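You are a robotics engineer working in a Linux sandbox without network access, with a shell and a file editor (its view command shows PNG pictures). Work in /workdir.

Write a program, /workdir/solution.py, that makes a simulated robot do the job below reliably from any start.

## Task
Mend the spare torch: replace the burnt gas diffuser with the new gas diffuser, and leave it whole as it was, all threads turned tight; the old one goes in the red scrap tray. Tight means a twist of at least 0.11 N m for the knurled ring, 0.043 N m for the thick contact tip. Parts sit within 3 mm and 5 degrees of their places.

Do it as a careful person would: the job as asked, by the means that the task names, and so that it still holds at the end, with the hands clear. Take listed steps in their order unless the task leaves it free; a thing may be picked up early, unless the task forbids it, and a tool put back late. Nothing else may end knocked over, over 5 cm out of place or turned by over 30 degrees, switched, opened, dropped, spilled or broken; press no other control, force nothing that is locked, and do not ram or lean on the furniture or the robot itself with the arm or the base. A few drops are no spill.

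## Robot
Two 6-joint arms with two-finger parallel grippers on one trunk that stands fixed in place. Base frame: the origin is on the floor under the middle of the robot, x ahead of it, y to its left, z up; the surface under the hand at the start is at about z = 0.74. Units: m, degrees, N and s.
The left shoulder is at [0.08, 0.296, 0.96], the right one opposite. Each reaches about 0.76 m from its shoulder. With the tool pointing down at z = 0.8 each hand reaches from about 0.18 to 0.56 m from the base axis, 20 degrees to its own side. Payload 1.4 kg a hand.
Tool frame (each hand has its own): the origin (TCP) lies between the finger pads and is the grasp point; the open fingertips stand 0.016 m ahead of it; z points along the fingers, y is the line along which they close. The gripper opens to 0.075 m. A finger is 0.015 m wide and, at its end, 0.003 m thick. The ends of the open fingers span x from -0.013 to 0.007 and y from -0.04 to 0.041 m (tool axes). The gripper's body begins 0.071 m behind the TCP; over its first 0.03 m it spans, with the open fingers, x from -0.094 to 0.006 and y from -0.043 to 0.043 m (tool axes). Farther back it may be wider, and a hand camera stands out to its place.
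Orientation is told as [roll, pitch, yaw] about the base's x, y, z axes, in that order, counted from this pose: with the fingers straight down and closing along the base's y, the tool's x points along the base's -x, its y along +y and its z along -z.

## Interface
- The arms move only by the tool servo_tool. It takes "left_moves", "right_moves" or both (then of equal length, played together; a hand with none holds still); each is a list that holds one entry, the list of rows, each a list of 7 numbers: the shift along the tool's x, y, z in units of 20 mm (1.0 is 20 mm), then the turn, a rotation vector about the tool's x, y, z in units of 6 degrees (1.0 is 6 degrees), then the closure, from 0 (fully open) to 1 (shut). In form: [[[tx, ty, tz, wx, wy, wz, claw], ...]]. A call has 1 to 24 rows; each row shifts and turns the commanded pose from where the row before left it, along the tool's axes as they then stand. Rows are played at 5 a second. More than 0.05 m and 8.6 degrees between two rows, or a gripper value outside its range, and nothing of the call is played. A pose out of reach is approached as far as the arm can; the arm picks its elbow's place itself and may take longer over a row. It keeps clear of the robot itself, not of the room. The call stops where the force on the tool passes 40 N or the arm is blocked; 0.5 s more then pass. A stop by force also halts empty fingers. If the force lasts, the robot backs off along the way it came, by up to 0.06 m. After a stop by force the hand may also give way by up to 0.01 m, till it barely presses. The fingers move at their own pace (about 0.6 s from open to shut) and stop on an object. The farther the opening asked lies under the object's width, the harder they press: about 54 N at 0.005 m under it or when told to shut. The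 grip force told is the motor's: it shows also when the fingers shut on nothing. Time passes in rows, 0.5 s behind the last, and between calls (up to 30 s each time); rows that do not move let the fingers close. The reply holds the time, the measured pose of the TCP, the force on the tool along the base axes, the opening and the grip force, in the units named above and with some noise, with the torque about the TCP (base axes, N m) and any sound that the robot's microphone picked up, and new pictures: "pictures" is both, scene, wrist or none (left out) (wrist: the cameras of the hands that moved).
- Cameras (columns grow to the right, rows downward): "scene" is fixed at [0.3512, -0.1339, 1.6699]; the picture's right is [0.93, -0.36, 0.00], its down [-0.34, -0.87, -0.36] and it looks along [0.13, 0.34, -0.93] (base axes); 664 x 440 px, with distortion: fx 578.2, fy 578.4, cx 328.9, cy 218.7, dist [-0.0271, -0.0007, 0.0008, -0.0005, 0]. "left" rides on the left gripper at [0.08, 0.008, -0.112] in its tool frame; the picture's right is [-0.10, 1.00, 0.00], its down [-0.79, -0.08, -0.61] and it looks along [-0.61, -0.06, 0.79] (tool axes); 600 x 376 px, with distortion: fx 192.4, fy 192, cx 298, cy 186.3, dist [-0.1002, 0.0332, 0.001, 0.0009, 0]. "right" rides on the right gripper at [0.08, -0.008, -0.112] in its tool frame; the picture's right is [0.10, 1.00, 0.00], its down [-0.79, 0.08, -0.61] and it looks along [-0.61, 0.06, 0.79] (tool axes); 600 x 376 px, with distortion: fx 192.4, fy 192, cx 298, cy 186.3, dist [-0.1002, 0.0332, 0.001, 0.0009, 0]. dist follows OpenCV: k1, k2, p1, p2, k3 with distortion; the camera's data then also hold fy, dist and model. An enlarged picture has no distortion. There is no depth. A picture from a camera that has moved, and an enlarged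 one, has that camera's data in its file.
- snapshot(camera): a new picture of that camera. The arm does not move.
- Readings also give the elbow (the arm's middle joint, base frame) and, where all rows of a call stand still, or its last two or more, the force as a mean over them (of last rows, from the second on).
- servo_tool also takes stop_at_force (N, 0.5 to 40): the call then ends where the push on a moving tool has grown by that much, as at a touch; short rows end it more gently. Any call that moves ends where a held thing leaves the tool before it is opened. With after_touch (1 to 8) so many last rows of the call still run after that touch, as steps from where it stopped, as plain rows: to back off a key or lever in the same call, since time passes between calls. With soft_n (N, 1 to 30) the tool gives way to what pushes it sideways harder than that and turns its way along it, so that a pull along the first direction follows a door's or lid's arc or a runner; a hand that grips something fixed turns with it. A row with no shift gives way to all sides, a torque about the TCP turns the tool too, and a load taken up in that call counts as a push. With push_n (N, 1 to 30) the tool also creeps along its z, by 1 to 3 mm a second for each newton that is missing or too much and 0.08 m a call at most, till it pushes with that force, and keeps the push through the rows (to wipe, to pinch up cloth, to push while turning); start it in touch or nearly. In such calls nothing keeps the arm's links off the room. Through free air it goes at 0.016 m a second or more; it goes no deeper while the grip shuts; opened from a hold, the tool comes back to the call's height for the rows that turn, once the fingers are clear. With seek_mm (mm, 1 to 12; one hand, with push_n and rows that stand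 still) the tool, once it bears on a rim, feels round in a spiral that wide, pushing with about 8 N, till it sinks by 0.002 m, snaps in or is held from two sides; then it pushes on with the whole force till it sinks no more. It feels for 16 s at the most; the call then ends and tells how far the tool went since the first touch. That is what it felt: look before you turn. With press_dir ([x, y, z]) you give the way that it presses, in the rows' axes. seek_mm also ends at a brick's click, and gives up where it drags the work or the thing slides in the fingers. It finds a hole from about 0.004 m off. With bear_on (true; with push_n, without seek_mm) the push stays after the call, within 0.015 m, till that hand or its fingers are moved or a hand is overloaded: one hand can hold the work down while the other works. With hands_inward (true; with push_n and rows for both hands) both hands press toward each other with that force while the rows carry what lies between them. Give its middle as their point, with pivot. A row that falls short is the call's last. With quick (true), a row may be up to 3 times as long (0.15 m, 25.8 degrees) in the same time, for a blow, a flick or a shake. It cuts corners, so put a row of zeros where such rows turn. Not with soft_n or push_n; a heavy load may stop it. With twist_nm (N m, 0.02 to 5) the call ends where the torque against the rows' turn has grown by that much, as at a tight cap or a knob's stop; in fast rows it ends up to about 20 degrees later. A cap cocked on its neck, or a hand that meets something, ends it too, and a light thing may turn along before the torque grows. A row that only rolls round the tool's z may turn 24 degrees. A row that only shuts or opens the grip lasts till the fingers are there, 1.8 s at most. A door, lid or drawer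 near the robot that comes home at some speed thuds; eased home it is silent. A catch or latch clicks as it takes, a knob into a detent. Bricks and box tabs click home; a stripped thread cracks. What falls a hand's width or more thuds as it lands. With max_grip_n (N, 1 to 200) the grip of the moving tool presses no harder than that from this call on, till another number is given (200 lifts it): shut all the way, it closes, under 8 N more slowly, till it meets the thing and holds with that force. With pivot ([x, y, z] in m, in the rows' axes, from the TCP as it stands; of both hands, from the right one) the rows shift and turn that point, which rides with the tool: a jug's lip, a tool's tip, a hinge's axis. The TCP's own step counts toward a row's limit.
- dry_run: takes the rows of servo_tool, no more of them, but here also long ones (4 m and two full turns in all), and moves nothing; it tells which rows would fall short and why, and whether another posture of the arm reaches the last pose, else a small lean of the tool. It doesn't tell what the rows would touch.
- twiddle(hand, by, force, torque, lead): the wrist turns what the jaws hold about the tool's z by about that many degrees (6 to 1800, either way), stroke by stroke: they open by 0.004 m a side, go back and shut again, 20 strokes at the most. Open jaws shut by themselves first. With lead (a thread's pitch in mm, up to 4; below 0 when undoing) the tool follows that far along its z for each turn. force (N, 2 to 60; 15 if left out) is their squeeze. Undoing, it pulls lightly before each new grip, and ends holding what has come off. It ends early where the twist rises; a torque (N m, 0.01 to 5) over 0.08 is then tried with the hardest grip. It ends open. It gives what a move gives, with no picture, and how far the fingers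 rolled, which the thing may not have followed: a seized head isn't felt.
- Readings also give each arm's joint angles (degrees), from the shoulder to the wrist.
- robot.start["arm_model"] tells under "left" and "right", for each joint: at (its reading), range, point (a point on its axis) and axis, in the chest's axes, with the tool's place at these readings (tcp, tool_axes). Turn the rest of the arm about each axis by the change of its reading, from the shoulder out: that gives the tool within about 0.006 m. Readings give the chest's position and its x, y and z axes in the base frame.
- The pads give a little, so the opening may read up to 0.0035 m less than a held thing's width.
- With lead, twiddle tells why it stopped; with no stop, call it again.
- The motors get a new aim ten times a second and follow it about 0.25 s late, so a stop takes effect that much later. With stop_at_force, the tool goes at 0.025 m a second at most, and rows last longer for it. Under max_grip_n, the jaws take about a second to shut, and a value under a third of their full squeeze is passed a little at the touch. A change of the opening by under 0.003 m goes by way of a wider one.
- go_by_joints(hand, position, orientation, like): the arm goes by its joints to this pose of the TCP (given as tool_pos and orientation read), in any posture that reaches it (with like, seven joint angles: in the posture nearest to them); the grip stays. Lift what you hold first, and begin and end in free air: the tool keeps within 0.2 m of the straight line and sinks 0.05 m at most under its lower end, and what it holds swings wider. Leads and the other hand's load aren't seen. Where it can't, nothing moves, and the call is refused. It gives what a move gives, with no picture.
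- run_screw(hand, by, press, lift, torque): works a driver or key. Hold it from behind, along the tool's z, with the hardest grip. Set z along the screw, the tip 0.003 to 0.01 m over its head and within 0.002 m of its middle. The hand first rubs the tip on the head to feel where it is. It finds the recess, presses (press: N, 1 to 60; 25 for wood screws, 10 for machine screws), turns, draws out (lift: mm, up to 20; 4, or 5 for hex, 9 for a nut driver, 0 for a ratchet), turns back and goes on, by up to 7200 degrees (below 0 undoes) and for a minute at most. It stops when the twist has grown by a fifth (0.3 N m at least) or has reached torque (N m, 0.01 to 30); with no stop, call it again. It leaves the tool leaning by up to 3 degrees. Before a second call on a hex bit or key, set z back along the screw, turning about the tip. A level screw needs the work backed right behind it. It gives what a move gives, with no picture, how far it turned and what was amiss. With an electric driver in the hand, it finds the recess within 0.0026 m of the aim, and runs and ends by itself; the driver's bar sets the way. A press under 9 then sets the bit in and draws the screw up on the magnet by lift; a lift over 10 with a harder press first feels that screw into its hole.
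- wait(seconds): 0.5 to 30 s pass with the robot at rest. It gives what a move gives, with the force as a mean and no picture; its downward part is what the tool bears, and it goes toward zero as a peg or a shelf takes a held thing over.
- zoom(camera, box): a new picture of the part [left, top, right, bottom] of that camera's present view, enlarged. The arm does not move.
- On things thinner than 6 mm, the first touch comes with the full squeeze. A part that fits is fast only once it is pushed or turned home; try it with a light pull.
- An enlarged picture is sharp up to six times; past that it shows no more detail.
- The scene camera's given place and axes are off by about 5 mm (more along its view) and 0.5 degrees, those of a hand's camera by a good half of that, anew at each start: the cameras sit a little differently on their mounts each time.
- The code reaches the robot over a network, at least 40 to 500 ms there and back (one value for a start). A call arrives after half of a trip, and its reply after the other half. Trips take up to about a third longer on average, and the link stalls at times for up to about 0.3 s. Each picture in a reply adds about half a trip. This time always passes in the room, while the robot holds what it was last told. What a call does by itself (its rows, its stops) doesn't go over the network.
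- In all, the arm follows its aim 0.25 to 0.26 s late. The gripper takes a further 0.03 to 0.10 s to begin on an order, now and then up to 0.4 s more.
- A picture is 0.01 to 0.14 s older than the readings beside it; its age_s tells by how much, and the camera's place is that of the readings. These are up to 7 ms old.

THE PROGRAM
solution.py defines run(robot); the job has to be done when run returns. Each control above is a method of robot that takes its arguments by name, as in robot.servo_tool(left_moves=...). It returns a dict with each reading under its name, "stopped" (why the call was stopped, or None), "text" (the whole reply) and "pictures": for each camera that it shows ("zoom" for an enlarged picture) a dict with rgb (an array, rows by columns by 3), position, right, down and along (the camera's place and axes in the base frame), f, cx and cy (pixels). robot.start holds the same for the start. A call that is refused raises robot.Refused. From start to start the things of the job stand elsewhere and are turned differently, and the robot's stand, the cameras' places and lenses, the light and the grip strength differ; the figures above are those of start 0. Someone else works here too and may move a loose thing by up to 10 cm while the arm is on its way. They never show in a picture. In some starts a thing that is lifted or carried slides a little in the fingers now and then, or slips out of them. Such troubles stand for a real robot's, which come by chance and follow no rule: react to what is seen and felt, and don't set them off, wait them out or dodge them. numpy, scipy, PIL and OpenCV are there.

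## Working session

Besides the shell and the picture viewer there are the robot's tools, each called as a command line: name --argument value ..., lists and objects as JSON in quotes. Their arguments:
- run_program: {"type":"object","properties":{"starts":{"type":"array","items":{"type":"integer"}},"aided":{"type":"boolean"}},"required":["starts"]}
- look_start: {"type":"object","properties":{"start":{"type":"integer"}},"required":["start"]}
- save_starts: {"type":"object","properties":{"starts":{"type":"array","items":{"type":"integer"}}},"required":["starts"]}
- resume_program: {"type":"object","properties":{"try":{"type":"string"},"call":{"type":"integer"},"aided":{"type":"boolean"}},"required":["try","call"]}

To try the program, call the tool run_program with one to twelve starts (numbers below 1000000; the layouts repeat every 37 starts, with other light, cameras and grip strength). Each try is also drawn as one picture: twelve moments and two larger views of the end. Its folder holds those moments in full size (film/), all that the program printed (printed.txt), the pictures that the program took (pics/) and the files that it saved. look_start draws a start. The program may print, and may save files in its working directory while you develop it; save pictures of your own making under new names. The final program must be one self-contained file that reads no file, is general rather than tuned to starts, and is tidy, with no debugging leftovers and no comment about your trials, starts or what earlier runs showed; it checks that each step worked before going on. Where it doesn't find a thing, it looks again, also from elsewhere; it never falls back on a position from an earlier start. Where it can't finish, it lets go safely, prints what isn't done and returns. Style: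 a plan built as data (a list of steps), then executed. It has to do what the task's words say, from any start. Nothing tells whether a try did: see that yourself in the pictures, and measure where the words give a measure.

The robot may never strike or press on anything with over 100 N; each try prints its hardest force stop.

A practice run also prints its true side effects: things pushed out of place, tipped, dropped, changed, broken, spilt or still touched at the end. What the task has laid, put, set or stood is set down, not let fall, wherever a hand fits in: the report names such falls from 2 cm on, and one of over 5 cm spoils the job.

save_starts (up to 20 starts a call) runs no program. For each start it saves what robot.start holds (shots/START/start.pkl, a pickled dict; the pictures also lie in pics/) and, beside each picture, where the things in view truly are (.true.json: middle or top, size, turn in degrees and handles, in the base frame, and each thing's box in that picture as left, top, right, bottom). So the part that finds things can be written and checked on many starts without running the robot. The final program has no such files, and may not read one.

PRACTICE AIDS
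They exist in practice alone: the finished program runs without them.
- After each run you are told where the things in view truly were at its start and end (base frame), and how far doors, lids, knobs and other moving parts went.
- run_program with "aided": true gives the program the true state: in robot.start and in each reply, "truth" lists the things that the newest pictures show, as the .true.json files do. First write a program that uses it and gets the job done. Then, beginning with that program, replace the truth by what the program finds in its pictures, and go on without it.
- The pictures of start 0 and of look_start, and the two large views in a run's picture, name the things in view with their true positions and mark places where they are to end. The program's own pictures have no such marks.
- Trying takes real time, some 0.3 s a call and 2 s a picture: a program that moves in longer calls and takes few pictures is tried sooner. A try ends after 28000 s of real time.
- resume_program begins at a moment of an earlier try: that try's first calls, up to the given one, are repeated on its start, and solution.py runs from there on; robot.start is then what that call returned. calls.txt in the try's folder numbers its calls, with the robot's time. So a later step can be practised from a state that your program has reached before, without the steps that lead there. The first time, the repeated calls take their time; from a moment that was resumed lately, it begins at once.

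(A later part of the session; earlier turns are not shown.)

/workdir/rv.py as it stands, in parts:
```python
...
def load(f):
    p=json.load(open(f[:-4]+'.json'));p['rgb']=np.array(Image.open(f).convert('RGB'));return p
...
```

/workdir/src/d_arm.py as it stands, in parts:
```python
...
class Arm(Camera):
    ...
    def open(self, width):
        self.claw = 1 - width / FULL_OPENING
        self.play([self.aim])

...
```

```bash
cd /workdir; grep -v "locate\|settle" runs/022_start37/dbg.txt | cut -c1-230 | head -70
```

```text
#0 p0 0s STEP 0 find the torch, the tray and the new diffuser
#3 p1 4s overview 0.762 [0.45 0.2 0.75] [0. -0. 0.] [220 113] [0. 0. -0. 0.18 0.14 -0.49 0. 0. -0.08]
#5 p3 4s plate [4.5 -0.3 0. ] [0.39 0.17 -0.05] [220 113]
#6 p4 4s make_out scene new diffuser [-31.5 -152.5 0. ] [-35.37 -151.32 11. ] [0. -0. 1.] 0.87
#6 p4 4s tray [66.96 -140.14 56. 46. 28. 2.73] False
#6 p4 4s STEP 1 pull the nozzle off
#6 p4 4s fetch left nozzle 10.7 [0. 8. 0.]
#10 p5 19s mount [-2.1 2.88 3.95 -0.01 0.13 -0.24]
#18 p8 36s errors [-0.24 -0.07 0.36 1.52 -0.67 1.92 0. 1.55 0.22 4.34 10.06 0. -0.01 -0. -0.01 -0.04 0.04 0.03 0.01 0.01 0.01 -0.23 -0.79 0.1 -0. -0. 0.02]
#23 p10 44s spot left nozzle [-0.32 0.29 38. ] [0.44 0.38 38.03 0.03 0. ] 0.666
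#27 p12 51s approached 1.15 [-0.32 0.29 38. ] [0.4 0.8 68.6 -11.7 -8.3 0. ] foot [0.55 0.81 38.63] [-1.3 0.1 0.8] 0.04 45.8 0.1
#30 p13 55s grasped [0.5 1.1 68.7 -11.7 -8.2 -0.1] foot [-0.32 0.29 38. ] [-0.3 -0.5 -0. ] -0.02 28 32.6
#31 p13 62s !! servo_tool stopped in row 24 (left hand): the held thing left the tool; the commanded pose is now the measured one ['stopped in row 24 (left hand): the held thing left the tool; the commanded pose is now the measure
#32 p13 63s TROUBLE ^^ File "solution.py", line 830, in follow self.play([*aims, *[aims[-1]] * hold]) ~~~~~~~~~^^^^^^^^^^^^^^^^^^^^^^^^^^^^^ File "solution.py", line 801, in play raise Trouble("a move ended early (%s)" % (reply["s
#37 p14 68s plate [4.5 3.7 0. ] [0.37 0.22 -0.06] [220 112]
#38 p15 68s spot scene nozzle [0.37 0.22 38. ] [-0.88 0.19 37.7 -0.03 0.01] 0.429
#39 p16 68s make_out scene nozzle [-0.52 -0.73 11.8 ] [6.93 -0.11 54.8 ] [-0. -0. 1.] 0.476
#40 p17 68s make_out scene nozzle [18. -1. 11.8] [6.85 -0.34 54.8 ] [-0. -0. 1.] 0.459
#41 p18 68s make_out scene nozzle [30. -1. 11.8] [9.24 0.06 54.8 ] [0. -0. 1.] 0.482
#46 p20 89s spot left nozzle [-0.05 0.38 38. ] [-0.26 -0.69 37.44 -0.03 0.01] 0.493
#47 p21 89s make_out left nozzle [-0.52 -0.73 11.8 ] [5.49 -6.95 54.8 ] [0. 0. 1.] 0.473
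#48 p22 89s make_out left nozzle [1.5 3.5 11.8] [4.88 -7.09 54.8 ] [-0. 0. 1.] 0.453
#49 p23 89s make_out left nozzle [27. -47.5 11.8] [24.14 -35.38 23.98] [0.56 -0.83 -0.01] 0.38
#50 p24 89s make_out left nozzle [126. 9.5 0. ] [144.96 -4.78 43. ] [-0. -0. 1.] 0.195
#51 p25 89s make_out left nozzle [103.5 -91. 0. ] [94.5 -97.53 43. ] [0. 0. 1.] 0.244
#52 p26 89s make_out left nozzle [19.5 -38.5 11.8] [12.75 -36.76 29.29] [-0.44 0.9 0.05] 0.376
#53 p27 89s make_out left nozzle [-3. 125. 0.] [-21.6 121.36 43. ] [-0. -0. 1.] 0.298
#54 p28 89s make_out left nozzle [91.5 20. 0. ] [72.52 28.23 43. ] [0. 0. 1.] 0.198
#55 p29 89s make_out left nozzle [90. -94. 0.] [93.28 -98.76 43. ] [0. 0. 1.] 0.229
#59 p31 123s spot left nozzle [-0.08 0.4 38. ] [-0.08 0.4 38. -0. 0. ] 0
#60 p32 123s make_out left nozzle [-0.52 -0.73 11.8 ] [19.81 -2.01 54.8 ] [0. 0. 1.] 0.0482
#61 p33 123s make_out left nozzle [-22.5 164. 0. ] [-30.73 173.78 43. ] [0. 0. 1.] 0.135
#62 p34 123s make_out left nozzle [-15. 155. 0.] [-8.17 140.41 43. ] [-0. 0. 1.] 0.176
#63 p35 123s make_out left nozzle [127.5 18.5 0. ] [146.67 32.61 43. ] [-0. -0. 1.] 0.193
#64 p36 123s make_out left nozzle [-21. 209. 0.] [-31.44 191.15 43. ] [0. 0. 1.] 0.12
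#65 p37 123s make_out left nozzle [-27. 212. 0.] [-43.61 229.66 43. ] [-0. 0. 1.] 0.127
#69 p39 151s spot left nozzle [-0.19 0.5 38. ] [0.61 -0.93 40.32 -0. 0. ] 0.187
#70 p40 151s make_out left nozzle [-0.52 -0.73 11.8 ] [0.06 0.02 54.8 ] [-0. -0. 1.] 0.275
#71 p41 151s make_out left nozzle [-57. 152. -10.] [-12.07 109.9 3.68] [-0.07 -1. 0.06] 0.154
#72 p42 151s make_out left nozzle [-40.5 141.5 0. ] [-51.96 155.36 43. ] [0. 0. 1.] 0.164
#73 p43 151s make_out left nozzle [-27. 206. 0.] [-45.53 197.64 43. ] [0. -0. 1.] 0.0878
#74 p44 151s make_out left nozzle [40.5 74. 0. ] [24.68 66.75 43. ] [-0. -0. 1.] 0.144
#75 p45 151s make_out left nozzle [-58.5 210.5 -10. ] [-41.77 197.03 33. ] [-0. 0. 1.] 0.122
#79 p47 180s spot left nozzle [-0.25 0.59 38. ] [-3.77 2.41 34.36 0. -0.01] 0.275
#80 p48 180s make_out left nozzle [-0.52 -0.73 11.8 ] [17.57 17.24 54.8 ] [0. 0. 1.] 0.249
#81 p49 180s make_out left nozzle [-57. 128. -10.] [-47.55 130.46 33. ] [0. 0. 1.] 0.198
#82 p50 180s make_out left nozzle [-42. 134. 0.] [-57.96 129.25 43. ] [-0. 0. 1.] 0.207
#83 p51 180s make_out left nozzle [4.5 -104.5 0. ] [-4.75 -108.51 43. ] [0. 0. 1.] 0.184
#84 p52 180s make_out left nozzle [7.5 -169. 0. ] [21.4 -165.9 43. ] [-0. -0. 1.] 0.157
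#85 p53 180s make_out left nozzle [-37.5 -113.5 0. ] [-33.86 -110.42 43. ] [0. 0. 1.] 0.215
#86 p54 180s make_out left nozzle [-60. 182. -10.] [-14.04 163.54 10.58] [-0.06 1. 0.04] 0.16
#93 p55 222s mount [5.79 -0.86 -1.95 -0.35 0. 0.14]
#96 p56 230s TROUBLE ) ~~~~~~~~~~~^^^^^^^^^^^^^^^^^^^^^^^^^^^^^^^^^^^^^^^^^^^^^^^^^^^ File "solution.py", line 1076, in travel self.move(self.raised(goal, height), self.eased(goal)) ~~~~~~~~~^^^^^^^^^^^^^^^^^^^^^^^^^^^^^^^^^^^^^^^
#98 p56 234s !! go_by_joints stopped (right hand): the force on the tool passed its limit at 40 N (the readings are from after the stop); the commanded pose is now the measured one ['the right forearm leant on something, up to 53 
#99 p57 234s plate [4.5 3.7 0. ] [0.38 0.23 -0.06] [220 112]
#100 p58 234s spot scene nozzle [0.38 0.23 38. ] [-0.9 0.2 37.72 -0.03 0. ] 0.434
#101 p59 234s make_out scene nozzle [-0.52 -0.73 11.8 ] [6.93 -0.08 54.8 ] [-0. -0. 1.] 0.487
#102 p60 234s make_out scene nozzle [18. 0.5 11.8] [6.86 -0.25 54.8 ] [-0. -0. 1.] 0.476
#103 p61 234s make_out scene nozzle [30. -1. 11.8] [9.24 0.06 54.8 ] [0. -0. 1.] 0.485
#104 p61 250s !! go_by_joints None ['hardest press of base, trunk or arm so far: 42 N']
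#105 p61 251s !! go_by_joints None ['hardest press of base, trunk or arm so far: 42 N']
#106 p61 256s !! servo_tool None ['hardest press of base, trunk or arm so far: 42 N']
#108 p63 256s spot left nozzle [-0.16 0.39 38. ] [-0.3 -0.51 37.92 -0.05 0.01] 0.524
#109 p64 256s make_out left nozzle [-0.52 -0.73 11.8 ] [4.22 -4.99 54.8 ] [0. 0. 1.] 0.456
#110 p65 256s make_out left nozzle [1.5 3.5 11.8] [4.78 -7.38 54.8 ] [-0. 0. 1.] 0.482
#111 p66 256s make_out left nozzle [27. -47.5 11.8] [23.48 -34.8 26.99] [0.58 -0.81 -0.03] 0.444
#112 p67 256s make_out left nozzle [126. 9.5 0. ] [143.35 -4.42 43. ] [-0. -0. 1.] 0.187
#113 p68 256s make_out left nozzle [103.5 -91. 0. ] [92.92 -97.26 43. ] [-0. 0. 1.] 0.21
#114 p69 256s make_out left nozzle [19.5 -37. 11.8] [20.36 -35.13 28.8 ] [0.57 -0.82 -0.05] 0.439
#115 p70 256s make_out left nozzle [-7.5 126.5 0. ] [2.71 128.77 17.12] [1. -0.03 0.07] 0.251
```

View /workdir/runs/022_start37/film.png

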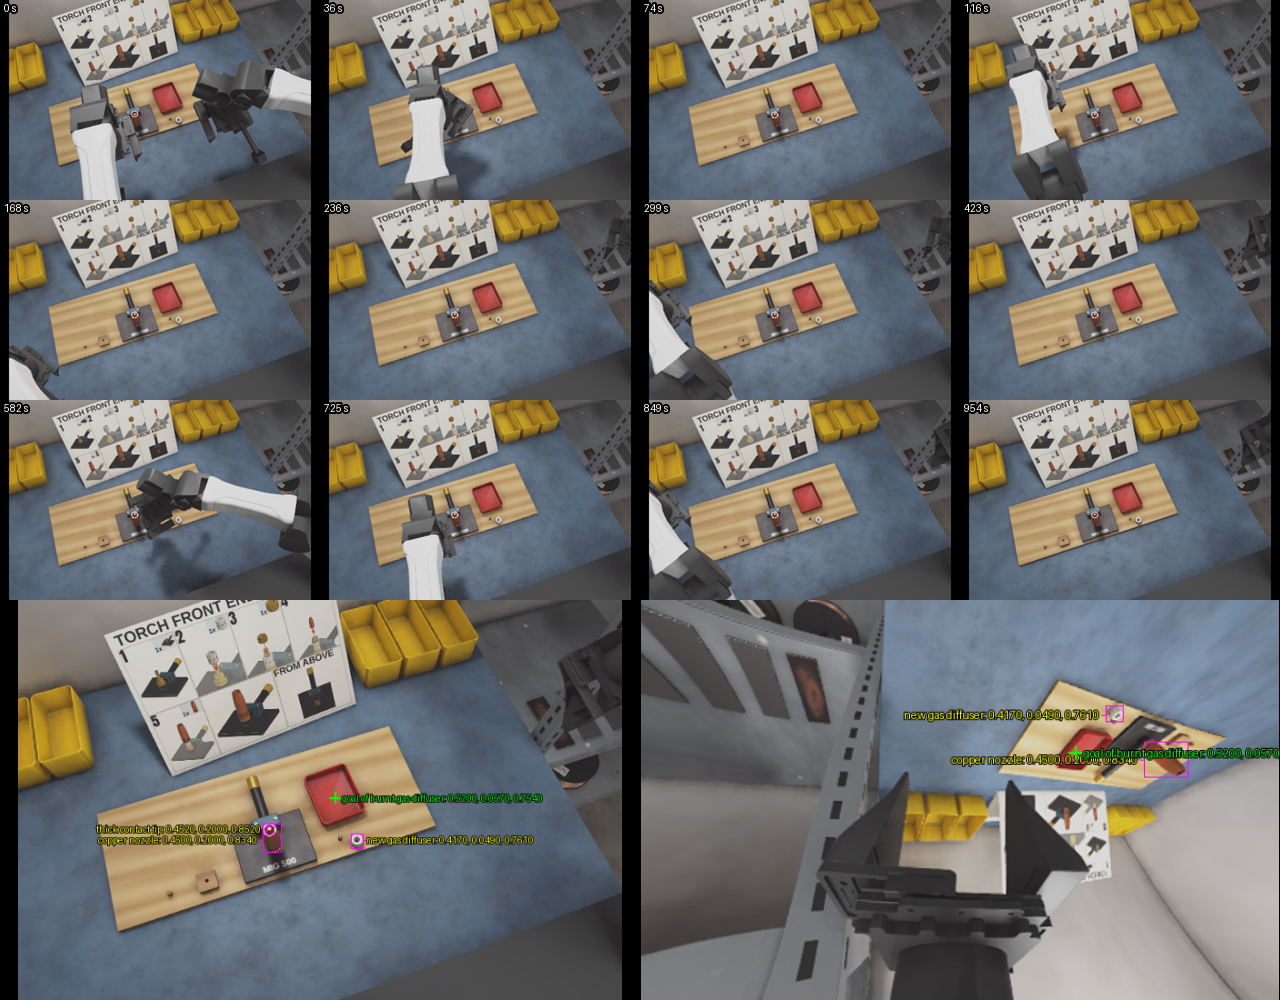

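```bash
cd /workdir; grep "!!" runs/022_start37/dbg.txt | grep -v "None \['hardest" | cut -c1-420; python3 - <<'E'
import pickle,numpy as np
L=pickle.load(open('runs/022_start37/log.pkl','rb'))
for i in list(range(0,4))+list(range(87,100)):
    n,k,r=L[i]
    print(i,n,{a:np.round(b,3) if a in('position','orientation') else b for a,b in k.items() if 'moves' not in a and a!='like'},r.get('right_tool_pos'),r.get('right_orientation'),r.get('right_joint angles'),r.get('right_elbow'))
print(L[0][2]['arm_model']['right'])
E
```

```text
#31 p13 62s !! servo_tool stopped in row 24 (left hand): the held thing left the tool; the commanded pose is now the measured one ['stopped in row 24 (left hand): the held thing left the tool; the commanded pose is now the measured one']
#98 p56 234s !! go_by_joints stopped (right hand): the force on the tool passed its limit at 40 N (the readings are from after the stop); the commanded pose is now the measured one ['the right forearm leant on something, up to 53 N', 'hardest press of base, trunk or arm so far: 42 N', 'stopped (right hand): the force on the tool passed its limit at 40 N (the readings are from after the stop); the commanded pose is no
#162 p100 418s !! go_by_joints stopped (right hand): the force on the tool passed its limit at 40 N (the readings are from after the stop); the commanded pose is now the measured one ['the right forearm leant on something, up to 14 N', 'hardest press of base, trunk or arm so far: 42 N', 'stopped (right hand): the force on the tool passed its limit at 40 N (the readings are from after the stop); the commanded pose is 
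#168 p105 432s !! go_by_joints None ['the right forearm leant on something, up to 19 N', 'hardest press of base, trunk or arm so far: 42 N']
#169 p105 433s !! go_by_joints None ['the right forearm leant on something, up to 17 N', 'hardest press of base, trunk or arm so far: 42 N']
#170 p105 438s !! servo_tool None ['the right forearm leant on something, up to 17 N', 'hardest press of base, trunk or arm so far: 42 N']
#182 p116 470s !! go_by_joints None ['the right forearm leant on something, up to 18 N', 'hardest press of base, trunk or arm so far: 42 N']
#183 p116 474s !! servo_tool None ['the right forearm leant on something, up to 19 N', 'hardest press of base, trunk or arm so far: 42 N']
#192 p124 497s !! go_by_joints None ['the right forearm leant on something, up to 19 N', 'hardest press of base, trunk or arm so far: 42 N']
#193 p124 501s !! servo_tool None ['the right forearm leant on something, up to 19 N', 'hardest press of base, trunk or arm so far: 42 N']
#202 p132 525s !! go_by_joints None ['the right forearm leant on something, up to 19 N', 'hardest press of base, trunk or arm so far: 42 N']
#203 p132 529s !! servo_tool None ['the right forearm leant on something, up to 19 N', 'hardest press of base, trunk or arm so far: 42 N']
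#214 p142 562s !! go_by_joints None ['the right forearm leant on something, up to 20 N', 'hardest press of base, trunk or arm so far: 42 N']
#215 p142 563s !! go_by_joints stopped (right hand): the arm was blocked (forearm on something outside); the commanded pose is now the measured one ['the right forearm leant on something, up to 31 N', 'hardest press of base, trunk or arm so far: 42 N', 'stopped (right hand): the arm was blocked (forearm on something outside); the commanded pose is now the measured one']
#294 p191 779s !! go_by_joints stopped (right hand): the force on the tool passed its limit at 40 N (the readings are from after the stop); the commanded pose is now the measured one ['the right forearm leant on something, up to 32 N', 'hardest press of base, trunk or arm so far: 42 N', 'stopped (right hand): the force on the tool passed its limit at 40 N (the readings are from after the stop); the commanded pose is 
#300 p196 793s !! go_by_joints None ['the right forearm leant on something, up to 14 N', 'hardest press of base, trunk or arm so far: 42 N']
#346 p233 927s !! go_by_joints None ['the right forearm leant on something, up to 5 N', 'hardest press of base, trunk or arm so far: 42 N']
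#359 p236 954s !! go_by_joints stopped (right hand): the force on the tool passed its limit at 40 N (the readings are from after the stop); the commanded pose is now the measured one ['the right forearm leant on something, up to 19 N', 'hardest press of base, trunk or arm so far: 42 N', 'stopped (right hand): the force on the tool passed its limit at 40 N (the readings are from after the stop); the commanded pose is 
0 start {} [0.2706, -0.0173, 0.9939] [0.4, -0.4, 1.2] [48.1, 24.4, 0.0, 71.6, 83.4, 90.0, 46.8] [0.1458, -0.205, 1.2025]
1 go_by_joints {'hand': 'left', 'position': array([0.15 , 0.456, 1.   ]), 'orientation': array([ 0., -0., 60.])} [0.2704, -0.017, 0.9939] [0.4, -0.4, 1.3] [48.1, 24.4, 0.0, 71.6, 83.4, 90.0, 46.8] [0.1458, -0.205, 1.2025]
2 go_by_joints {'hand': 'right', 'position': array([ 0.091, -0.477,  1.   ]), 'orientation': array([  0.,  -0., -80.])} [0.0908, -0.4813, 1.0011] [-1.1, 0.0, -81.2] [-79.7, -9.5, 0.0, 108.5, 81.0, 91.1, 1.4] [0.0556, -0.2766, 1.2207]
3 zoom {'camera': 'scene', 'box': [0, 0, 664, 440]} None None None None
87 servo_tool {} [0.0894, -0.4785, 0.9996] [-1.0, 0.4, -80.7] [-79.9, -9.8, 0.0, 109.1, 81.1, 91.0, 0.7] [0.0571, -0.2745, 1.2192]
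88 go_by_joints {'hand': 'left', 'position': array([0.15 , 0.456, 1.   ]), 'orientation': array([ 0., -0., 60.])} [0.0895, -0.4785, 0.9996] [-1.0, 0.4, -80.7] [-79.9, -9.8, 0.0, 109.1, 81.1, 91.0, 0.7] [0.0571, -0.2745, 1.2192]
89 go_by_joints {'hand': 'right', 'position': array([ 0.24, -0.3 ,  1.  ]), 'orientation': array([ 0., -0.,  0.])} [0.2458, -0.3023, 1.0003] [-0.2, -0.3, 0.7] [-0.3, -9.3, 0.0, 108.5, 80.6, 90.2, -1.0] [0.037, -0.3018, 1.2207]
90 go_by_joints {'hand': 'right', 'position': array([ 0.247, -0.303,  1.002]), 'orientation': array([-0.222, -0.717,  0.67 ])} [0.246, -0.3025, 1.0003] [-0.3, -0.3, 0.5] [-0.3, -9.3, 0.0, 108.5, 80.6, 90.3, -0.9] [0.037, -0.3018, 1.2207]
91 servo_tool {} [0.3908, 0.0345, 0.91] [2.2, -5.9, -0.1] [42.5, 51.8, 0.0, 45.1, 77.3, 92.4, 42.4] [0.224, -0.1453, 1.125]
92 servo_tool {} [0.3907, 0.0341, 0.9034] [1.6, -5.3, 0.0] [42.6, 52.8, 0.0, 44.9, 77.3, 92.4, 42.4] [0.2289, -0.1471, 1.1181]
93 zoom {'camera': 'right', 'box': [215, 120, 385, 226]} None None None None
94 zoom {'camera': 'right', 'box': [70, 0, 530, 288]} None None None None
95 servo_tool {} [0.391, 0.0324, 0.9285] [3.2, -6.8, -0.3] [42.3, 49.8, 0.0, 44.4, 78.6, 92.2, 42.3] [0.2236, -0.1487, 1.1306]
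96 go_by_joints {'hand': 'right', 'position': array([0.392, 0.032, 0.928]), 'orientation': array([ 3.264, -6.999, -0.372])} [0.3907, 0.0329, 0.9281] [3.1, -6.8, -0.3] [42.4, 49.9, 0.0, 44.3, 78.6, 92.3, 42.3] [0.2254, -0.15, 1.1302]
97 servo_tool {} [0.3904, 0.0326, 0.9306] [3.4, -7.0, -0.3] [42.3, 49.4, 0.0, 44.6, 78.5, 92.2, 42.3] [0.2242, -0.1526, 1.1301]
98 go_by_joints {'hand': 'right', 'position': array([ 0.091, -0.477,  1.   ]), 'orientation': array([  0.,  -0., -80.])} [0.4081, -0.3442, 0.9834] [-0.1, -5.2, -34.7] [-9.2, 22.2, 0.0, 76.4, 76.7, 92.3, 25.4] [0.1779, -0.3176, 1.2048]
99 zoom {'camera': 'scene', 'box': [0, 32, 616, 440]} None None None None
{'at': [48.07, 24.41, 0.0, 71.58, 83.45, 89.97, 46.82], 'range': [[-148.0, 173.0], [-88.0, 118.0], [0.0, 0.0], [2.0, 175.0], [-88.0, 88.0], [2.0, 178.0], [-118.0, 118.0]], 'point': [[0.06, -0.3, -0.0409], [0.0733, -0.2851, 0.0], [0.0733, -0.2851, 0.0], [0.1463, -0.2039, 0.2404], [0.3133, -0.018, 0.2745], [0.3402, 0.0119, 0.2009], [0.314, -0.0172, 0.1652]], 'axis': [[0.0, 0.0, 1.0], [-0.7439, 0.6683, 0.0], [0.0, 0.0, 0.0], [-0.7439, 0.6683, 0.0], [-0.7439, 0.6683, 0.0], [-0.6682, -0.7439, -0.0098], [0.0062, 0.0076, -1.0]], 'slides': [False, False, False, False, False, False, False], 'tcp': [0.2708, -0.0172, 0.0339], 'tool_axes': [[-0.9997, -0.0218, -0.0063], [-0.0218, 0.9997, 0.0075], [0.0062, 0.0076, -1.0]]}
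```

View /workdir/start0/pics/000_scene.png

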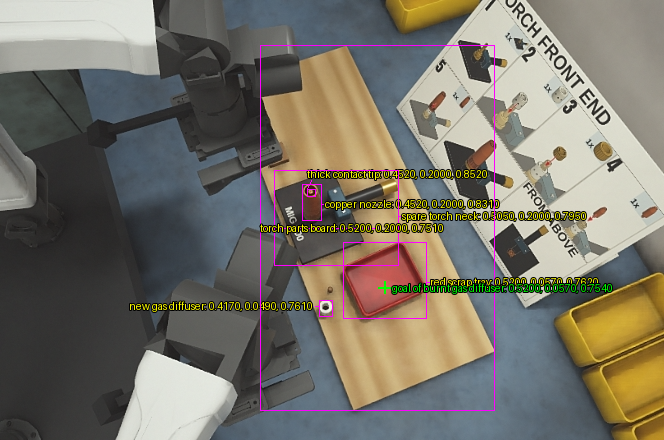

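```bash
cd /workdir; sed -n '/CHECKPOINT t1/,$p' runs/022_start41/dbg.txt | grep -v "locate\|settle\|spun" | cut -c1-200 | awk '!/make_out/ || $NF>0.35' | head -70
```

```text
#73 p27 124s CHECKPOINT t1 call 74
#74 p28 124s plate [4.5 -0.3 0. ] [0.36 -0.24 -0.03] [215 115]
#76 p30 124s make_out scene nozzle [6. -4. 11.8] [-0.64 -0.27 54.8 ] [0. -0. 1.] 0.379
#77 p31 124s make_out scene nozzle [13.5 -7. 11.8] [-0.59 -0.18 54.8 ] [0. -0. 1.] 0.392
#126 p66 281s mount [0.6 0.3 0.42 -0.09 0.21 0.25]
#133 p68 296s TROUBLE ) ~~~~~~~~~~~^^^^^^^^^^^^^^^^^^^^^^^^^^^^^^^^^^^^^^^^^^^^^^^^^^^ File "solution.py", line 1076, in travel self.move(self.raised(goal, height), self.eased(goal)) ~~~~~~~~~^^^^^^^^
#135 p68 300s STEP 2 unscrew the contact tip
#141 p70 310s spot left contact tip [0.03 0.22 83. ] [0.24 0.47 83.01 -0.01 -0. ] 0.759
#145 p72 316s approached 1.15 [0.03 0.22 83. ] [-0.1 0.2 95.9 -111.2 0.4 -0.3] foot [-0.1 0.32 82.95] [-1.9 1. 0.4] -0.01 29.9 0.1
#148 p73 319s grasped [0.1 0.5 95.9 -111.2 0.3 -0.3] foot [0.03 0.22 83. ] [0.1 0. 0.2] 0.06 11.1 25.1
#153 p74 330s approached 1 [0.06 0.45 83.56] [-0.3 -0.3 96.7 -110.9 0.3 -0.3] foot [-0.34 -0.22 83.69] [-0.6 0.4 -0.7] 0.05 30.1 0.1
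#161 p76 346s approached 1.15 [0.05 0.49 84.11] [1.5 -0.7 97.3 -110.9 0.2 0. ] foot [1.49 -0.7 84.31] [0.1 -0.2 -0.4] 0.02 30.2 0.1
#167 p77 359s approached 1 [0.09 0.54 84.67] [0.1 1.1 98.2 -110.8 0.4 -0.5] foot [-0.01 1.19 85.15] [-0.2 0.5 -0.6] 0.05 29.9 0
#176 p79 377s approached 1.15 [0.09 0.56 85.22] [-0.5 1.1 98.7 -111. 0. -0.6] foot [-0.67 1.2 85.71] [-0.3 -0.2 0.3] 0 30.3 0
#182 p80 389s approached 1 [0.11 0.64 85.78] [2. 0.4 99.5 -111. 0.5 -0. ] foot [2.01 0.54 86.54] [0.6 0. -0.1] 0.03 30 0.2
#188 p81 402s approached 1 [0.1 0.58 86.33] [1.8 -1. 100.1 -111.2 0.3 0. ] foot [1.87 -0.92 87.06] [1.4 -0.4 -0.3] 0.03 30.3 0.1
#191 p81 411s heaved 8 0.521 [1.3 2.4 101.1 89.1 -0.1 0.1] foot [1.25 2.37 88.05] [4.3 -1.8 -2.9] -0.03 10.9 27.8
#195 p82 417s approached 1 [0.12 0.6 86.89] [0.6 -0.3 100.6 -110.8 0.5 -0.1] foot [0.65 -0.17 87.58] [0.4 0.1 -0.2] 0.06 30.5 0
#198 p82 426s heaved 8 0.875 [1.1 3.5 101.5 89.2 -0.3 0.1] foot [1.07 3.52 88.52] [1.2 -0.6 -0.9] -0.02 11.4 31.5
#199 p82 429s heaved 11 7.16 [2.8 2.4 108.7 89.2 -0.1 -0.9] foot [2.97 2.43 95.67] [2.7 -1.1 -0.8] 0.02 11.4 31.5
#200 p82 431s slid [0.13 0.56 109. ] [0.1 0.6 121.7 89. -0. -0.1] foot [0.16 0.58 108.72] [-5. 2.2 -1. ] -0.05 11.4 31.4
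#202 p84 431s inspect contact tip [-0. -0. -13. 0. -0. 0.] [-1.9 0.1 -13. 0. 1. 0.2] 0.75 [-2.1 0.1 -12.7 0. 0.8 0.1] 0.75
#202 p84 431s STEP 3 stand the contact tip in its holder
#206 p86 438s inspect contact tip [-1.9 0.1 -13. 0. 1. 0.2] [-2.3 0.1 -13. 0. 1.6 0.1] 0.58 [-2.5 -0.2 -12.2 -0. 0.6 -0.4] 0.554
#207 p86 441s slid [-17.3 135.6 18. ] [-14.9 135.3 31.4 5.5 -1.6 -0.2] foot [-16.75 135.17 18.32] [-0.1 -0.1 1. ] 0.01 11.4 31.2
#211 p88 447s approached 1.15 [-15.51 135.49 16. ] [-12.8 135.3 29. 5.2 -1.8 -0.2] foot [-14.69 135.21 15.94] [2. -0.1 0.1] -0.02 11.4 31.1
#212 p88 450s heaved -10.9 -9.78 [-17. 135.2 19.2 5.1 -0.5 -0. ] foot [-19.17 135.06 6.2 ] [-1.9 0.1 0.7] 0.01 11.4 31.1
#214 p89 452s slid [-17.3 135.6 0.97] [-15.1 135.1 17.2 5.1 -1.2 -0. ] foot [-17.13 135.05 4.16] [2.3 -0.7 5. ] 0 11.4 31.4
#215 p89 454s slid [-17.3 135.6 -4.36] [-14.9 135. 16.6 5.2 -1.3 -0.1] foot [-16.92 134.87 3.56] [1.3 0. 11.7] -0.01 11.4 30.7
#220 p91 459s spot left contact tip [-16.92 134.87 4. ] [-16.73 134.9 4.01 0. 0.01] 0.63
#220 p91 459s fetch left contact tip 12 [0. -0. 0.]
#226 p93 467s spot left contact tip [-16.73 134.9 4.01] [-16.81 135.28 4.01 -0.01 0. ] 0.787
#230 p95 473s approached 1.15 [-16.81 135.28 4.01] [-16.1 134.7 15.6 5.7 0. 0. ] foot [-16.07 134.68 2.64] [-1.8 0.1 0.7] -0.03 30.3 0.1
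#233 p96 477s grasped [-16.1 135.1 15.7 5.7 0.1 0. ] foot [-16.81 135.28 4.01] [0.2 0.1 -0.1] -0.02 11.3 25
#234 p96 480s slid [-16.73 134.9 22.01] [-15.2 135.1 33.8 5.3 0. 0.1] foot [-15.87 135.31 22.09] [0.6 0.2 -2.4] 0.02 11.3 24.9
#236 p98 480s inspect contact tip [-0.6 0.3 -11.7 0. -0.1 -0. ] [-1.1 -0.1 -11.7 -0. 1.5 -0.2] 0.696 [-1.5 -0. -11.1 -0. 1.1 -0.2] 0.688
#240 p99 489s TROUBLE , step.part, rng) ~~~~~~^^^^^^^^^^^^^^^^^^^^^ File "solution.py", line 1762, in topple hand.move(hand.hand @ pose([0, 0, 0], 0, rng.choice([-22, 30]))) ~~~~~~~~~^^^^^^^^^^^^^^^^^
#246 p101 499s inspect contact tip [-1.1 -0.1 -11.7 -0. 1.5 -0.2] [-1.2 0. -11.7 0. 1.7 0.1] 0.607 [0.1 -0.6 -11.7 -0. -0.2 -0.8] 0.661
#247 p101 501s slid [-17.3 135.6 18. ] [-15.3 136.4 30.9 5.3 -1.6 0.2] foot [-16.18 136.36 19.15] [0.1 -0.2 1.2] 0.05 11.3 31.8
#253 p103 512s approached 1.15 [-15.49 135.49 16. ] [-15.6 135.8 27.1 5.6 -1.2 0.1] foot [-16.51 135.74 15.32] [2. 0. -0.4] 0.01 11.3 31.1
#254 p103 515s heaved -10.3 -7.71 [-18. 135.2 19.3 5.6 -0.4 0.2] foot [-19.07 135.2 7.62] [-1.2 -0.4 1.3] 0.03 11.3 31.5
#256 p104 517s slid [-17.3 135.6 2.43] [-15.9 135.5 16.4 5.4 -1.8 0.2] foot [-16.71 135.45 4.64] [3.5 -0.6 -1.1] 0.07 11.3 31.7
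#257 p104 519s slid [-17.3 135.6 -2.88] [-16.2 136. 15.2 5.6 -2. -0. ] foot [-16.9 135.92 3.44] [-1.1 -0.6 6.4] 0.03 11.3 31.3
#262 p106 524s spot left contact tip [-16.9 135.92 4. ] [-16.99 135.64 4.01 -0. 0. ] 0.709
#264 p106 530s cpu 131
```

View /workdir/runs/022_start41/film.png

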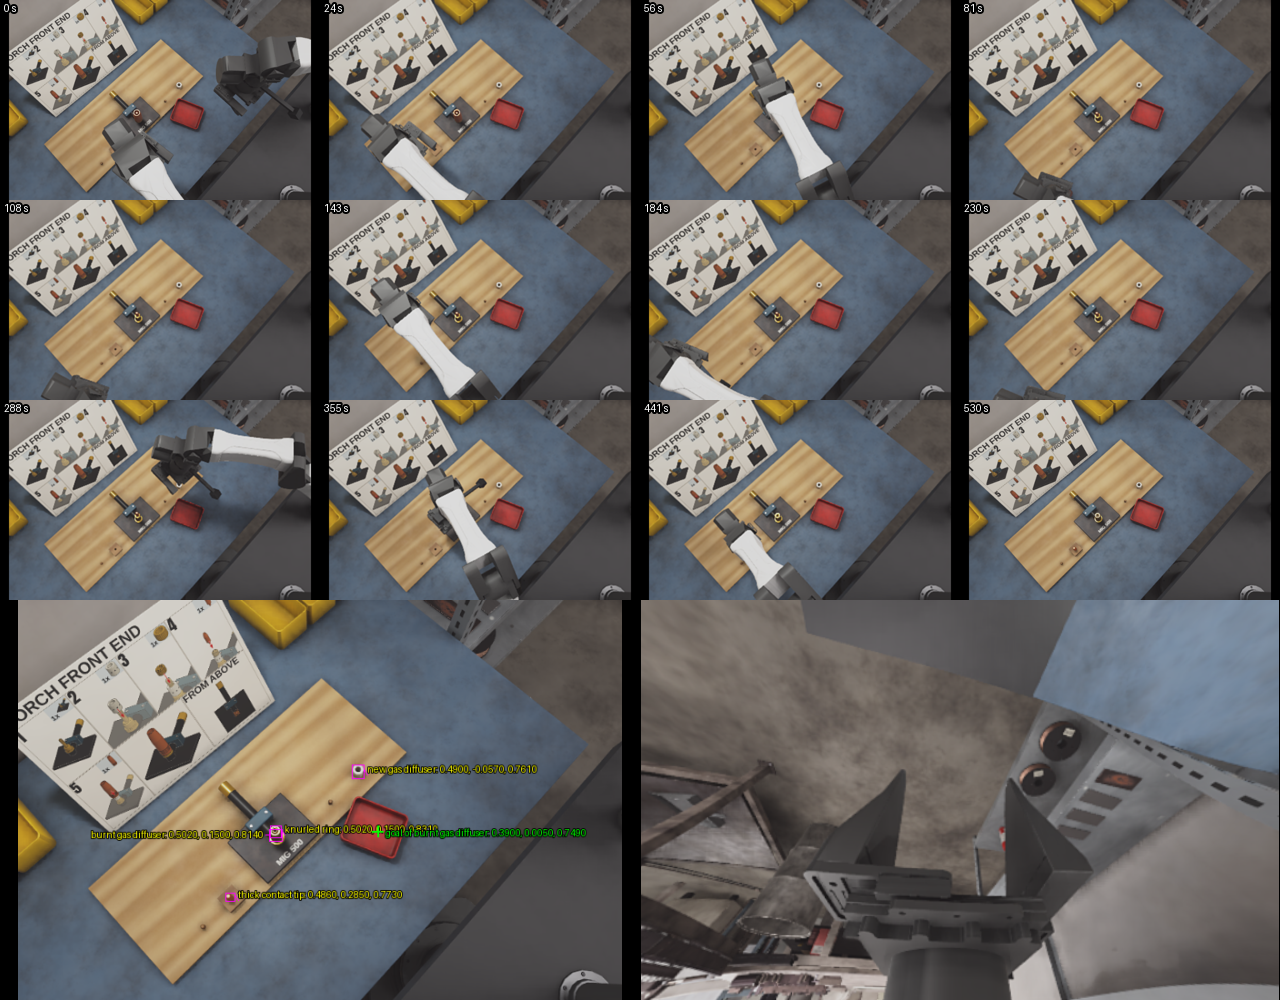

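```bash
cd /workdir; for s in 38 39; do echo == $s; sed -n '/CHECKPOINT t1/,/STEP 2/p;/CHECKPOINT t3/,$p' runs/022_start$s/dbg.txt | grep -v "locate\|settle\|spun\|slid\|plate\|tray" | cut -c1-190 | awk '!/make_out/ || $NF>0.4' | head -36; done
```

```text
== 38
#74 p27 125s CHECKPOINT t1 call 75
#105 p51 210s make_out left nozzle [-137.54 265.3 -10. ] [-176.18 277.77 5.08] [-0.92 0.39 -0.02] 0.822
#105 p51 210s straddle left 12.9 [0. -0. 0.] -42.9 True
#110 p53 222s make_out left nozzle [-176.18 277.77 -10. ] [-175.44 277.21 3.39] [-0.92 0.39 -0.01] 0.737
#110 p53 222s straddle left 12.9 [0. -0. 0.] -42.6 True
#137 p55 280s regripped [41.6 0.7 -12.6 -0.4 -59.6 0.5] [-106. 208.4 -5.8 -47.6 -30.4 -0.2] foot [-77.03 177.63 4.3 ] [0.1 0.3 0.4] -0.01 27.9 33
#186 p83 411s make_out left nozzle [-106.25 209.07 -14.08] [-103.92 207.67 28.93] [-0. 0. 1.] 0.581
#186 p83 411s STEP 2 unscrew the contact tip
#303 p114 635s CHECKPOINT t3 call 304
#305 p116 635s make_out scene contact tip [-123.16 136.57 -10. ] [-99.35 124.52 -3.17] [0.88 -0.47 -0.01] 0.633
#305 p116 635s straddle left 8.31 [0. -0. 0.] -13.8 False
#311 p118 646s make_out left contact tip [-99.35 124.52 -10. ] [-100.17 125.35 -1.56] [0.89 -0.46 -0. ] 0.713
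#311 p118 646s straddle left 8.32 [0. -0. 0.] -13.7 False
#338 p123 699s make_out scene contact tip [-102.81 130.85 -0.59] [-104.09 134.16 6.13] [0.14 0.99 -0. ] 0.696
#338 p123 699s straddle left 9.23 [0. -15. 0.] -85.4 True
#344 p125 711s make_out left contact tip [-104.09 134.16 -10. ] [-102.3 133.65 -2.29] [0.14 0.99 0.03] 0.724
#344 p125 711s straddle left 9.23 [0. -15. 0.] -85.3 True
#369 p127 763s regripped [16.5 -0.5 -6.9 0.5 -59.5 -0.6] [-101.5 131.7 -6.5 36.8 -30.5 0.3] foot [-86.98 141.98 -4. ] [-0.3 -0.2 0.5] 0.01 11.4 25.8
#375 p129 775s inspect contact tip [16.5 -0.5 -6.9 0.5 -59.5 -0.6] [17.9 0.1 -6.9 -0.2 -60.7 0.2] 0.779 [18.8 0. -7.6 -0.5 -61.1 0.6] 0.74
#379 p131 781s approached 1.15 [-15.18 136.14 16. ] [-16.4 132.6 33.5 80.9 60.7 -0.1] foot [-16.06 135.3 14.56] [-2.9 -1.6 0.8] -0.01 11.4 26.3
#380 p131 784s heaved -9.56 -2.96 [-18.1 132.3 30.6 81.8 61. 0.8] foot [-17.89 134.93 11.58] [-2.8 -1.4 4.2] 0.02 11.4 26.4
#381 p131 789s wiggled [-19.1 130.9 32.5 83.2 61.8 2.1] foot [-19.09 133.32 13.47] [-3.2 -0.1 3.9] 0.04 11.4 26.2
#384 p133 791s inspect contact tip [17.9 0.1 -6.9 -0.2 -60.7 0.2] [18. 0.1 -6.9 -0.3 -61. 0.3] 0.75 [21.9 -0.3 -10.6 -0.1 -61.1 0.1] 0.587
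#387 p135 794s approached 1.15 [-15.18 136.14 16. ] [-15. 133.5 35.5 81. 60.8 -0.1] foot [-14.66 136.24 16.37] [-1.7 -0.4 -0.4] 0 11.4 25.8
#388 p135 797s heaved -11.4 -4.78 [-17.3 132.2 30.7 82.3 61.1 1.4] foot [-17.21 134.94 11.58] [-0.8 0.2 4.1] -0.05 11.4 26.2
#389 p135 802s wiggled [-18.2 131.1 32.8 83.7 62. 2.7] foot [-18.35 133.52 13.66] [-1.3 1. 4.8] 0.04 11.4 26.5
#392 p137 805s inspect contact tip [18. 0.1 -6.9 -0.3 -61. 0.3] [18. 0.1 -6.9 -0.3 -60.9 0.3] 0.76 [21.7 -0.3 -10.5 -0.1 -60.9 0.1] 0.596
#397 p139 813s approached 1.15 [-15.18 136.14 16. ] [-15. 133.1 35.5 81.2 60.6 0.4] foot [-14.68 135.89 16.47] [0.7 0.2 -0.8] 0.02 11.4 26.3
#398 p139 816s heaved -11.5 -5.17 [-17.8 132.8 30.3 82.5 60.9 2. ] foot [-17.81 135.55 11.29] [-0.4 0.4 4.2] -0.03 11.4 26.5
#399 p139 821s wiggled [-17.9 131.7 32. 83.2 61.7 2.4] foot [-18. 134.22 12.96] [-0.5 -0.6 4.7] -0.03 11.4 26.5
#402 p141 823s inspect contact tip [18. 0.1 -6.9 -0.3 -60.9 0.3] [17.9 0.1 -6.9 -0.3 -60.7 0.3] 0.76 [18.4 0.1 -7.3 -0.4 -60.9 0.5] 0.76
#407 p144 830s approached 1.4 [-15.18 136.14 16. ] [-15.1 133.1 34.5 80.9 60.3 -0.6] foot [-14.63 135.99 15.52] [0.7 0.1 -0.2] 0.03 11.4 26.3
#408 p144 833s heaved -10.5 -5.07 [-17.3 132.1 29.4 81.9 60.6 0.6] foot [-17.04 134.87 10.44] [-1.8 -0.4 4.6] 0.02 11.4 26.4
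#409 p144 838s wiggled [-18.4 130.6 31.4 83.2 61.5 1.9] foot [-18.4 133.16 12.38] [-1.6 -0.7 4.1] 0.02 11.4 26.7
#412 p146 840s inspect contact tip [17.9 0.1 -6.9 -0.3 -60.7 0.3] [17.8 0.1 -6.9 -0.2 -60.6 0.2] 0.788 [18.6 0. -7.6 -0.4 -60.9 0.5] 0.76
#415 p148 844s approached 1.15 [-15.18 136.14 16. ] [-14.8 133.6 35.1 80.9 60.3 -0.7] foot [-14.38 136.42 16.23] [0.8 0.8 -0.5] -0.02 11.4 26.3
== 39
#74 p27 144s CHECKPOINT t1 call 75
#76 p29 144s make_out scene nozzle [-114.42 193.24 -10. ] [-157.3 201.7 6.66] [-0.98 0.21 -0. ] 0.718
#76 p29 144s straddle left 14.8 [0. -0. 0.] -3.09 True
#82 p31 158s make_out left nozzle [-157.3 201.7 -10. ] [-155.89 201.51 2.83] [-0.98 0.21 -0.02] 0.788
#82 p31 158s straddle left 14.8 [0. -0. 0.] -3.03 True
#107 p33 218s regripped [40.2 -1.3 -11.6 0.4 -59.2 -0.4] [-138.1 239.1 -6.3 -41.6 -30.8 0.2] foot [-108.66 211.27 4.3 ] [-0.1 0.1 0.3] 0 27.9 32.9
#124 p37 253s make_out scene nozzle [-139.47 238.69 -14.12] [-138.19 239.06 28.88] [0. -0. 1.] 0.639
#124 p37 253s STEP 2 unscrew the contact tip
#250 p71 524s CHECKPOINT t3 call 251
#252 p73 524s make_out scene contact tip [-70.04 210.31 -10. ] [-91.72 200.82 -2.79] [-0.94 -0.34 0. ] 0.754
#252 p73 524s straddle left 12.1 [0. -15. 0.] 27.4 True
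#258 p75 537s make_out left contact tip [-91.72 200.82 -10. ] [-91.9 201.12 -1.3 ] [-0.94 -0.34 -0.01] 0.817
#258 p75 537s straddle left 12.1 [0. -15. 0.] 27.7 True
#281 p77 590s regripped [16.8 -0.6 -6.6 0.2 -59.9 -0.3] [-136.9 160.1 -6.8 13.4 -30.1 0.1] foot [-119.41 163.61 -4. ] [-0. -0.2 0.2] 0 11.2 25.4
#287 p79 603s inspect contact tip [16.8 -0.6 -6.6 0.2 -59.9 -0.3] [17.1 0.1 -6.6 -0.3 -60.5 0.4] 0.721 [18.4 -0.1 -8.1 -0.7 -59.8 0.8] 0.663
#292 p81 614s approached 1.15 [-15.44 135.76 16. ] [-17.3 133.2 33.2 75.7 60.4 0.3] foot [-16.68 135.86 15.1 ] [-2.2 -0.7 0.9] 0.02 11.2 25.4
#293 p81 618s heaved -10.1 -2.7 [-18.5 132.8 30.5 76.8 60.7 1.5] foot [-18.11 135.44 12.38] [-3.4 -0.2 4.6] 0.04 11.2 25.5
#294 p81 623s wiggled [-18.2 132.3 31.7 76.9 61.5 1.3] foot [-17.93 134.68 13.55] [-1.6 -0.4 2.9] -0.02 11.2 26.1
#297 p83 626s inspect contact tip [17.1 0.1 -6.6 -0.3 -60.5 0.4] [17.2 0.1 -6.6 -0.2 -60.7 0.2] 0.644 [18.4 0. -7.9 -0.1 -59.9 0.1] 0.625
#301 p85 633s approached 1.15 [-15.44 135.76 16. ] [-15.8 133.4 33.3 75. 60.2 -0.1] foot [-15.14 136.17 15.07] [-3. -0.4 0.7] 0.01 11.2 25.9
#302 p85 636s heaved -10.1 -4.21 [-17.8 133.2 29.1 75.7 60.3 1. ] foot [-17.28 135.97 10.87] [-2.2 -0.1 4.4] 0.02 11.2 25.7
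#303 p85 642s wiggled [-17.3 132.3 31.3 76.1 61.3 0.8] foot [-16.81 134.78 13.03] [1.8 0.6 4.9] -0.07 11.2 26.1
#306 p87 645s inspect contact tip [17.2 0.1 -6.6 -0.2 -60.7 0.2] [17.3 0. -6.6 0.2 -60.8 -0.3] 0.644 [20.6 -0.3 -9.5 -0.5 -62.1 0.6] 0.716
#309 p89 649s approached 1.15 [-15.44 135.76 16. ] [-17.1 134.2 38.3 75.5 62.1 -0.4] foot [-16.38 135.26 15.68] [-2.8 -0.8 -0.3] 0 11.2 25.9
#310 p89 652s heaved -10.7 -4.46 [-19. 133.6 33.9 76.6 62.5 0.9] foot [-18.56 134.58 11.21] [-3.9 -0.8 4. ] 0.02 11.2 25.7
#311 p89 658s wiggled [-19.4 132.4 36.3 77.9 63.5 2. ] foot [-19.3 133.04 13.63] [-2.5 -0.6 3.9] -0.01 11.2 26
#314 p91 661s inspect contact tip [20.6 -0.3 -9.5 -0.5 -62.1 0.6] [20.3 -0.2 -9.5 0.3 -60.7 -0.3] 0.635 [19.6 -0.2 -9.2 -0.1 -60.1 0.2] 0.587
#320 p93 673s approached 1.15 [-15.44 135.76 16. ] [-15.7 134.3 38.5 74.4 60.6 0.2] foot [-15.11 135.9 16.15] [0.3 0. -0.8] -0.01 11.2 25.7
#321 p93 677s heaved -11.1 -7.39 [-19. 134. 31.1 76.5 61. 2.5] foot [-18.85 135.53 8.75] [-5.6 -0.8 3.6] 0.04 11.2 25.6
#330 p96 690s spot left contact tip [-17.62 135.72 4. ] [-14.97 143.67 4. 0. -0. ] 0.153
#330 p96 690s TROUBLE ~~~~~~~^^^^^^^^^^^ File "solution.py", line 1570, in recover self.stand_up(part) ~~~~~~~~~~~~~^^^^^^ File "solution.py", line 1558, in stand_up return self.put(part, HO
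#332 p96 697s cpu 34.4
```

```bash
cd /workdir; cat tr.py rv.py
```

```text
import sys,pickle,glob
log=pickle.load(open(glob.glob('runs/%s*'%sys.argv[1])[0]+'/log.pkl','rb'));last={}
for i,(n,k,r) in enumerate(log):
    for t in r.get('truth') or []:
        if any(a in t['name'] for a in sys.argv[2:]):
            v=(t.get('centre'),t['yaw'],t.get('tilt'))
            if last.get(t['name'])!=v: print(i,t['name'],*v)
            last[t['name']]=v
"""offline helpers: views of a run"""
import glob,json,pickle,numpy as np,cv2
from PIL import Image
import lib
from lib import *
def load(f):
    p=json.load(open(f[:-4]+'.json'));p['rgb']=np.array(Image.open(f).convert('RGB'));return p
class Run:
    def __init__(s,name):
        s.dir=sorted(glob.glob('runs/%s*'%name),key=len)[0]
        s.files=sorted((f for f in glob.glob(s.dir+'/pics/*.png') if '/000_' not in f),key=lambda f:int(f.split('/')[-1].split('_')[0]))
        s.log=pickle.load(open(s.dir+'/log.pkl','rb'));n=sum(len(r['pictures']) for _,_,r in s.log[1:]);s.files=s.files[len(s.files)-n:]
        s.meta={n:(p,d) for n,p,d in pickle.load(open(s.dir+'/views.pkl','rb'))}
    def view(s,n):
        v=View(load(s.files[n-1]))
        if n in s.meta: v.pose,v.d=s.meta[n]; v.hand=v.pose@inverse(v.d['mount'])@HAND if 'mount' in v.d else None
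        return v
def draw(v,pts=(),sc=1.5,col=(0,255,0),im=None,r=.7):
    if im is None: im=cv2.resize(v.rgb.clip(0,255).astype(np.uint8),None,fx=sc,fy=sc,interpolation=cv2.INTER_CUBIC)
    for p in np.reshape(pts,(-1,2)):
        if abs(p).max()<5000: cv2.circle(im,tuple(int(x) for x in ((p+.5)*sc-.5)*16),int(16*r),col,-1,cv2.LINE_AA,4)
    return im
def sheet(ims,cols,out='tmp/m.png',labels=None):
    h=max(i.shape[0] for i in ims);w=max(i.shape[1] for i in ims);rows=-(-len(ims)//cols)
    M=np.zeros((rows*h,cols*w,3),np.uint8)
    for k,i in enumerate(ims):
        i=np.ascontiguousarray(i)
        if labels: cv2.putText(i,str(labels[k]),(3,14),cv2.FONT_HERSHEY_SIMPLEX,.45,(255,255,0),1,cv2.LINE_AA)
        M[k//cols*h:k//cols*h+i.shape[0],k%cols*w:k%cols*w+i.shape[1]]=i
    Image.fromarray(M).save(out)
def gam(im,g=.7): return (255*(im/255.)**g).astype(np.uint8)
if __name__=='__main__':
    import sys
    R=Run(sys.argv[1]);cols=int(sys.argv[2]);sc=float(sys.argv[3]);ns=[int(a) for a in sys.argv[4:]]
    sheet([gam(draw(R.view(n),sc=sc),.8) for n in ns],cols,labels=ns)
```

```bash
cd /workdir; python3 rv.py 022_start38 2 1.0 128 129 131 132; grep "locate" runs/022_start38/dbg.txt | grep "p12[6-9]\|p13[0-5]" | cut -c1-200; python3 tr.py 022_start38 tip | tail -22
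```

```text
#348 p126 719s locate [30 21] [-0.07 -0.23 -0.05 -0. 0.03 -0.05 0.06 0.22 0.04] [-0.56 -0.38 -0.01]
#359 p127 743s locate [26 13] [-0.45 0.39 -0.02 0.02 0.03 -0.12 -0.11 -0.12 -0.02] [-0.5 -0.16 0.03]
#374 p128 775s locate [89 72] [0.18 -0.39 0.13 -0.01 -0.13 -0.03 -0.05 0.34 0.02] [-0.61 -0.29 0.01]
#377 p130 778s locate [89 71] [-0.05 -0.02 -0.08 -0.02 -0.03 0.02 0.01 0.07 0.01] [-0.66 0.06 0.03]
#379 p131 781s locate [85 71] [-0.12 0.16 -0.01 -0. -0.09 0.02 0.02 -0.04 -0.01] [-0.64 0.13 0.04]
#382 p132 789s locate [86 69] [-0.07 0.13 -0.28 0.09 -0.05 0. -0.01 -0.09 -0.01] [-0.62 0.09 0.03]
#385 p134 791s locate [85 69] [-0.13 -0.21 -0.3 0.1 0.01 -0.07 -0.02 0.04 -0.01] [-0.63 0. 0.02]
#387 p135 794s locate [88 70] [0.01 0.06 0.26 -0.09 -0.07 0.03 0.02 0.07 -0.01] [-0.65 0.05 0.01]
446 thick contact tip [0.437, 0.236, 0.788] -105.0 1
447 thick contact tip [0.434, 0.235, 0.782] -105.0 2
448 thick contact tip [0.434, 0.235, 0.783] -105.0 3
450 thick contact tip [0.434, 0.236, 0.785] -105.0 2
453 thick contact tip [0.434, 0.237, 0.783] -105.0 1
454 thick contact tip [0.438, 0.235, 0.785] -105.0 1
456 thick contact tip [0.435, 0.235, 0.78] -105.0 1
457 thick contact tip [0.434, 0.234, 0.782] -105.0 2
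459 thick contact tip [0.436, 0.236, 0.788] -105.0 0
462 thick contact tip [0.438, 0.236, 0.786] -105.0 1
464 thick contact tip [0.434, 0.235, 0.779] -105.0 1
465 thick contact tip [0.434, 0.234, 0.78] -104.0 1
467 thick contact tip [0.435, 0.236, 0.788] -105.0 1
470 thick contact tip [0.437, 0.235, 0.785] -104.0 0
472 thick contact tip [0.434, 0.234, 0.779] -104.0 1
473 thick contact tip [0.434, 0.234, 0.78] -104.0 2
475 thick contact tip [0.436, 0.237, 0.785] -105.0 1
478 thick contact tip [0.438, 0.236, 0.787] -105.0 1
480 thick contact tip [0.434, 0.235, 0.778] -104.0 1
482 thick contact tip [0.434, 0.235, 0.778] -105.0 1
485 thick contact tip [0.434, 0.235, 0.779] -105.0 1
486 thick contact tip [0.434, 0.235, 0.773] -105.0 0
```

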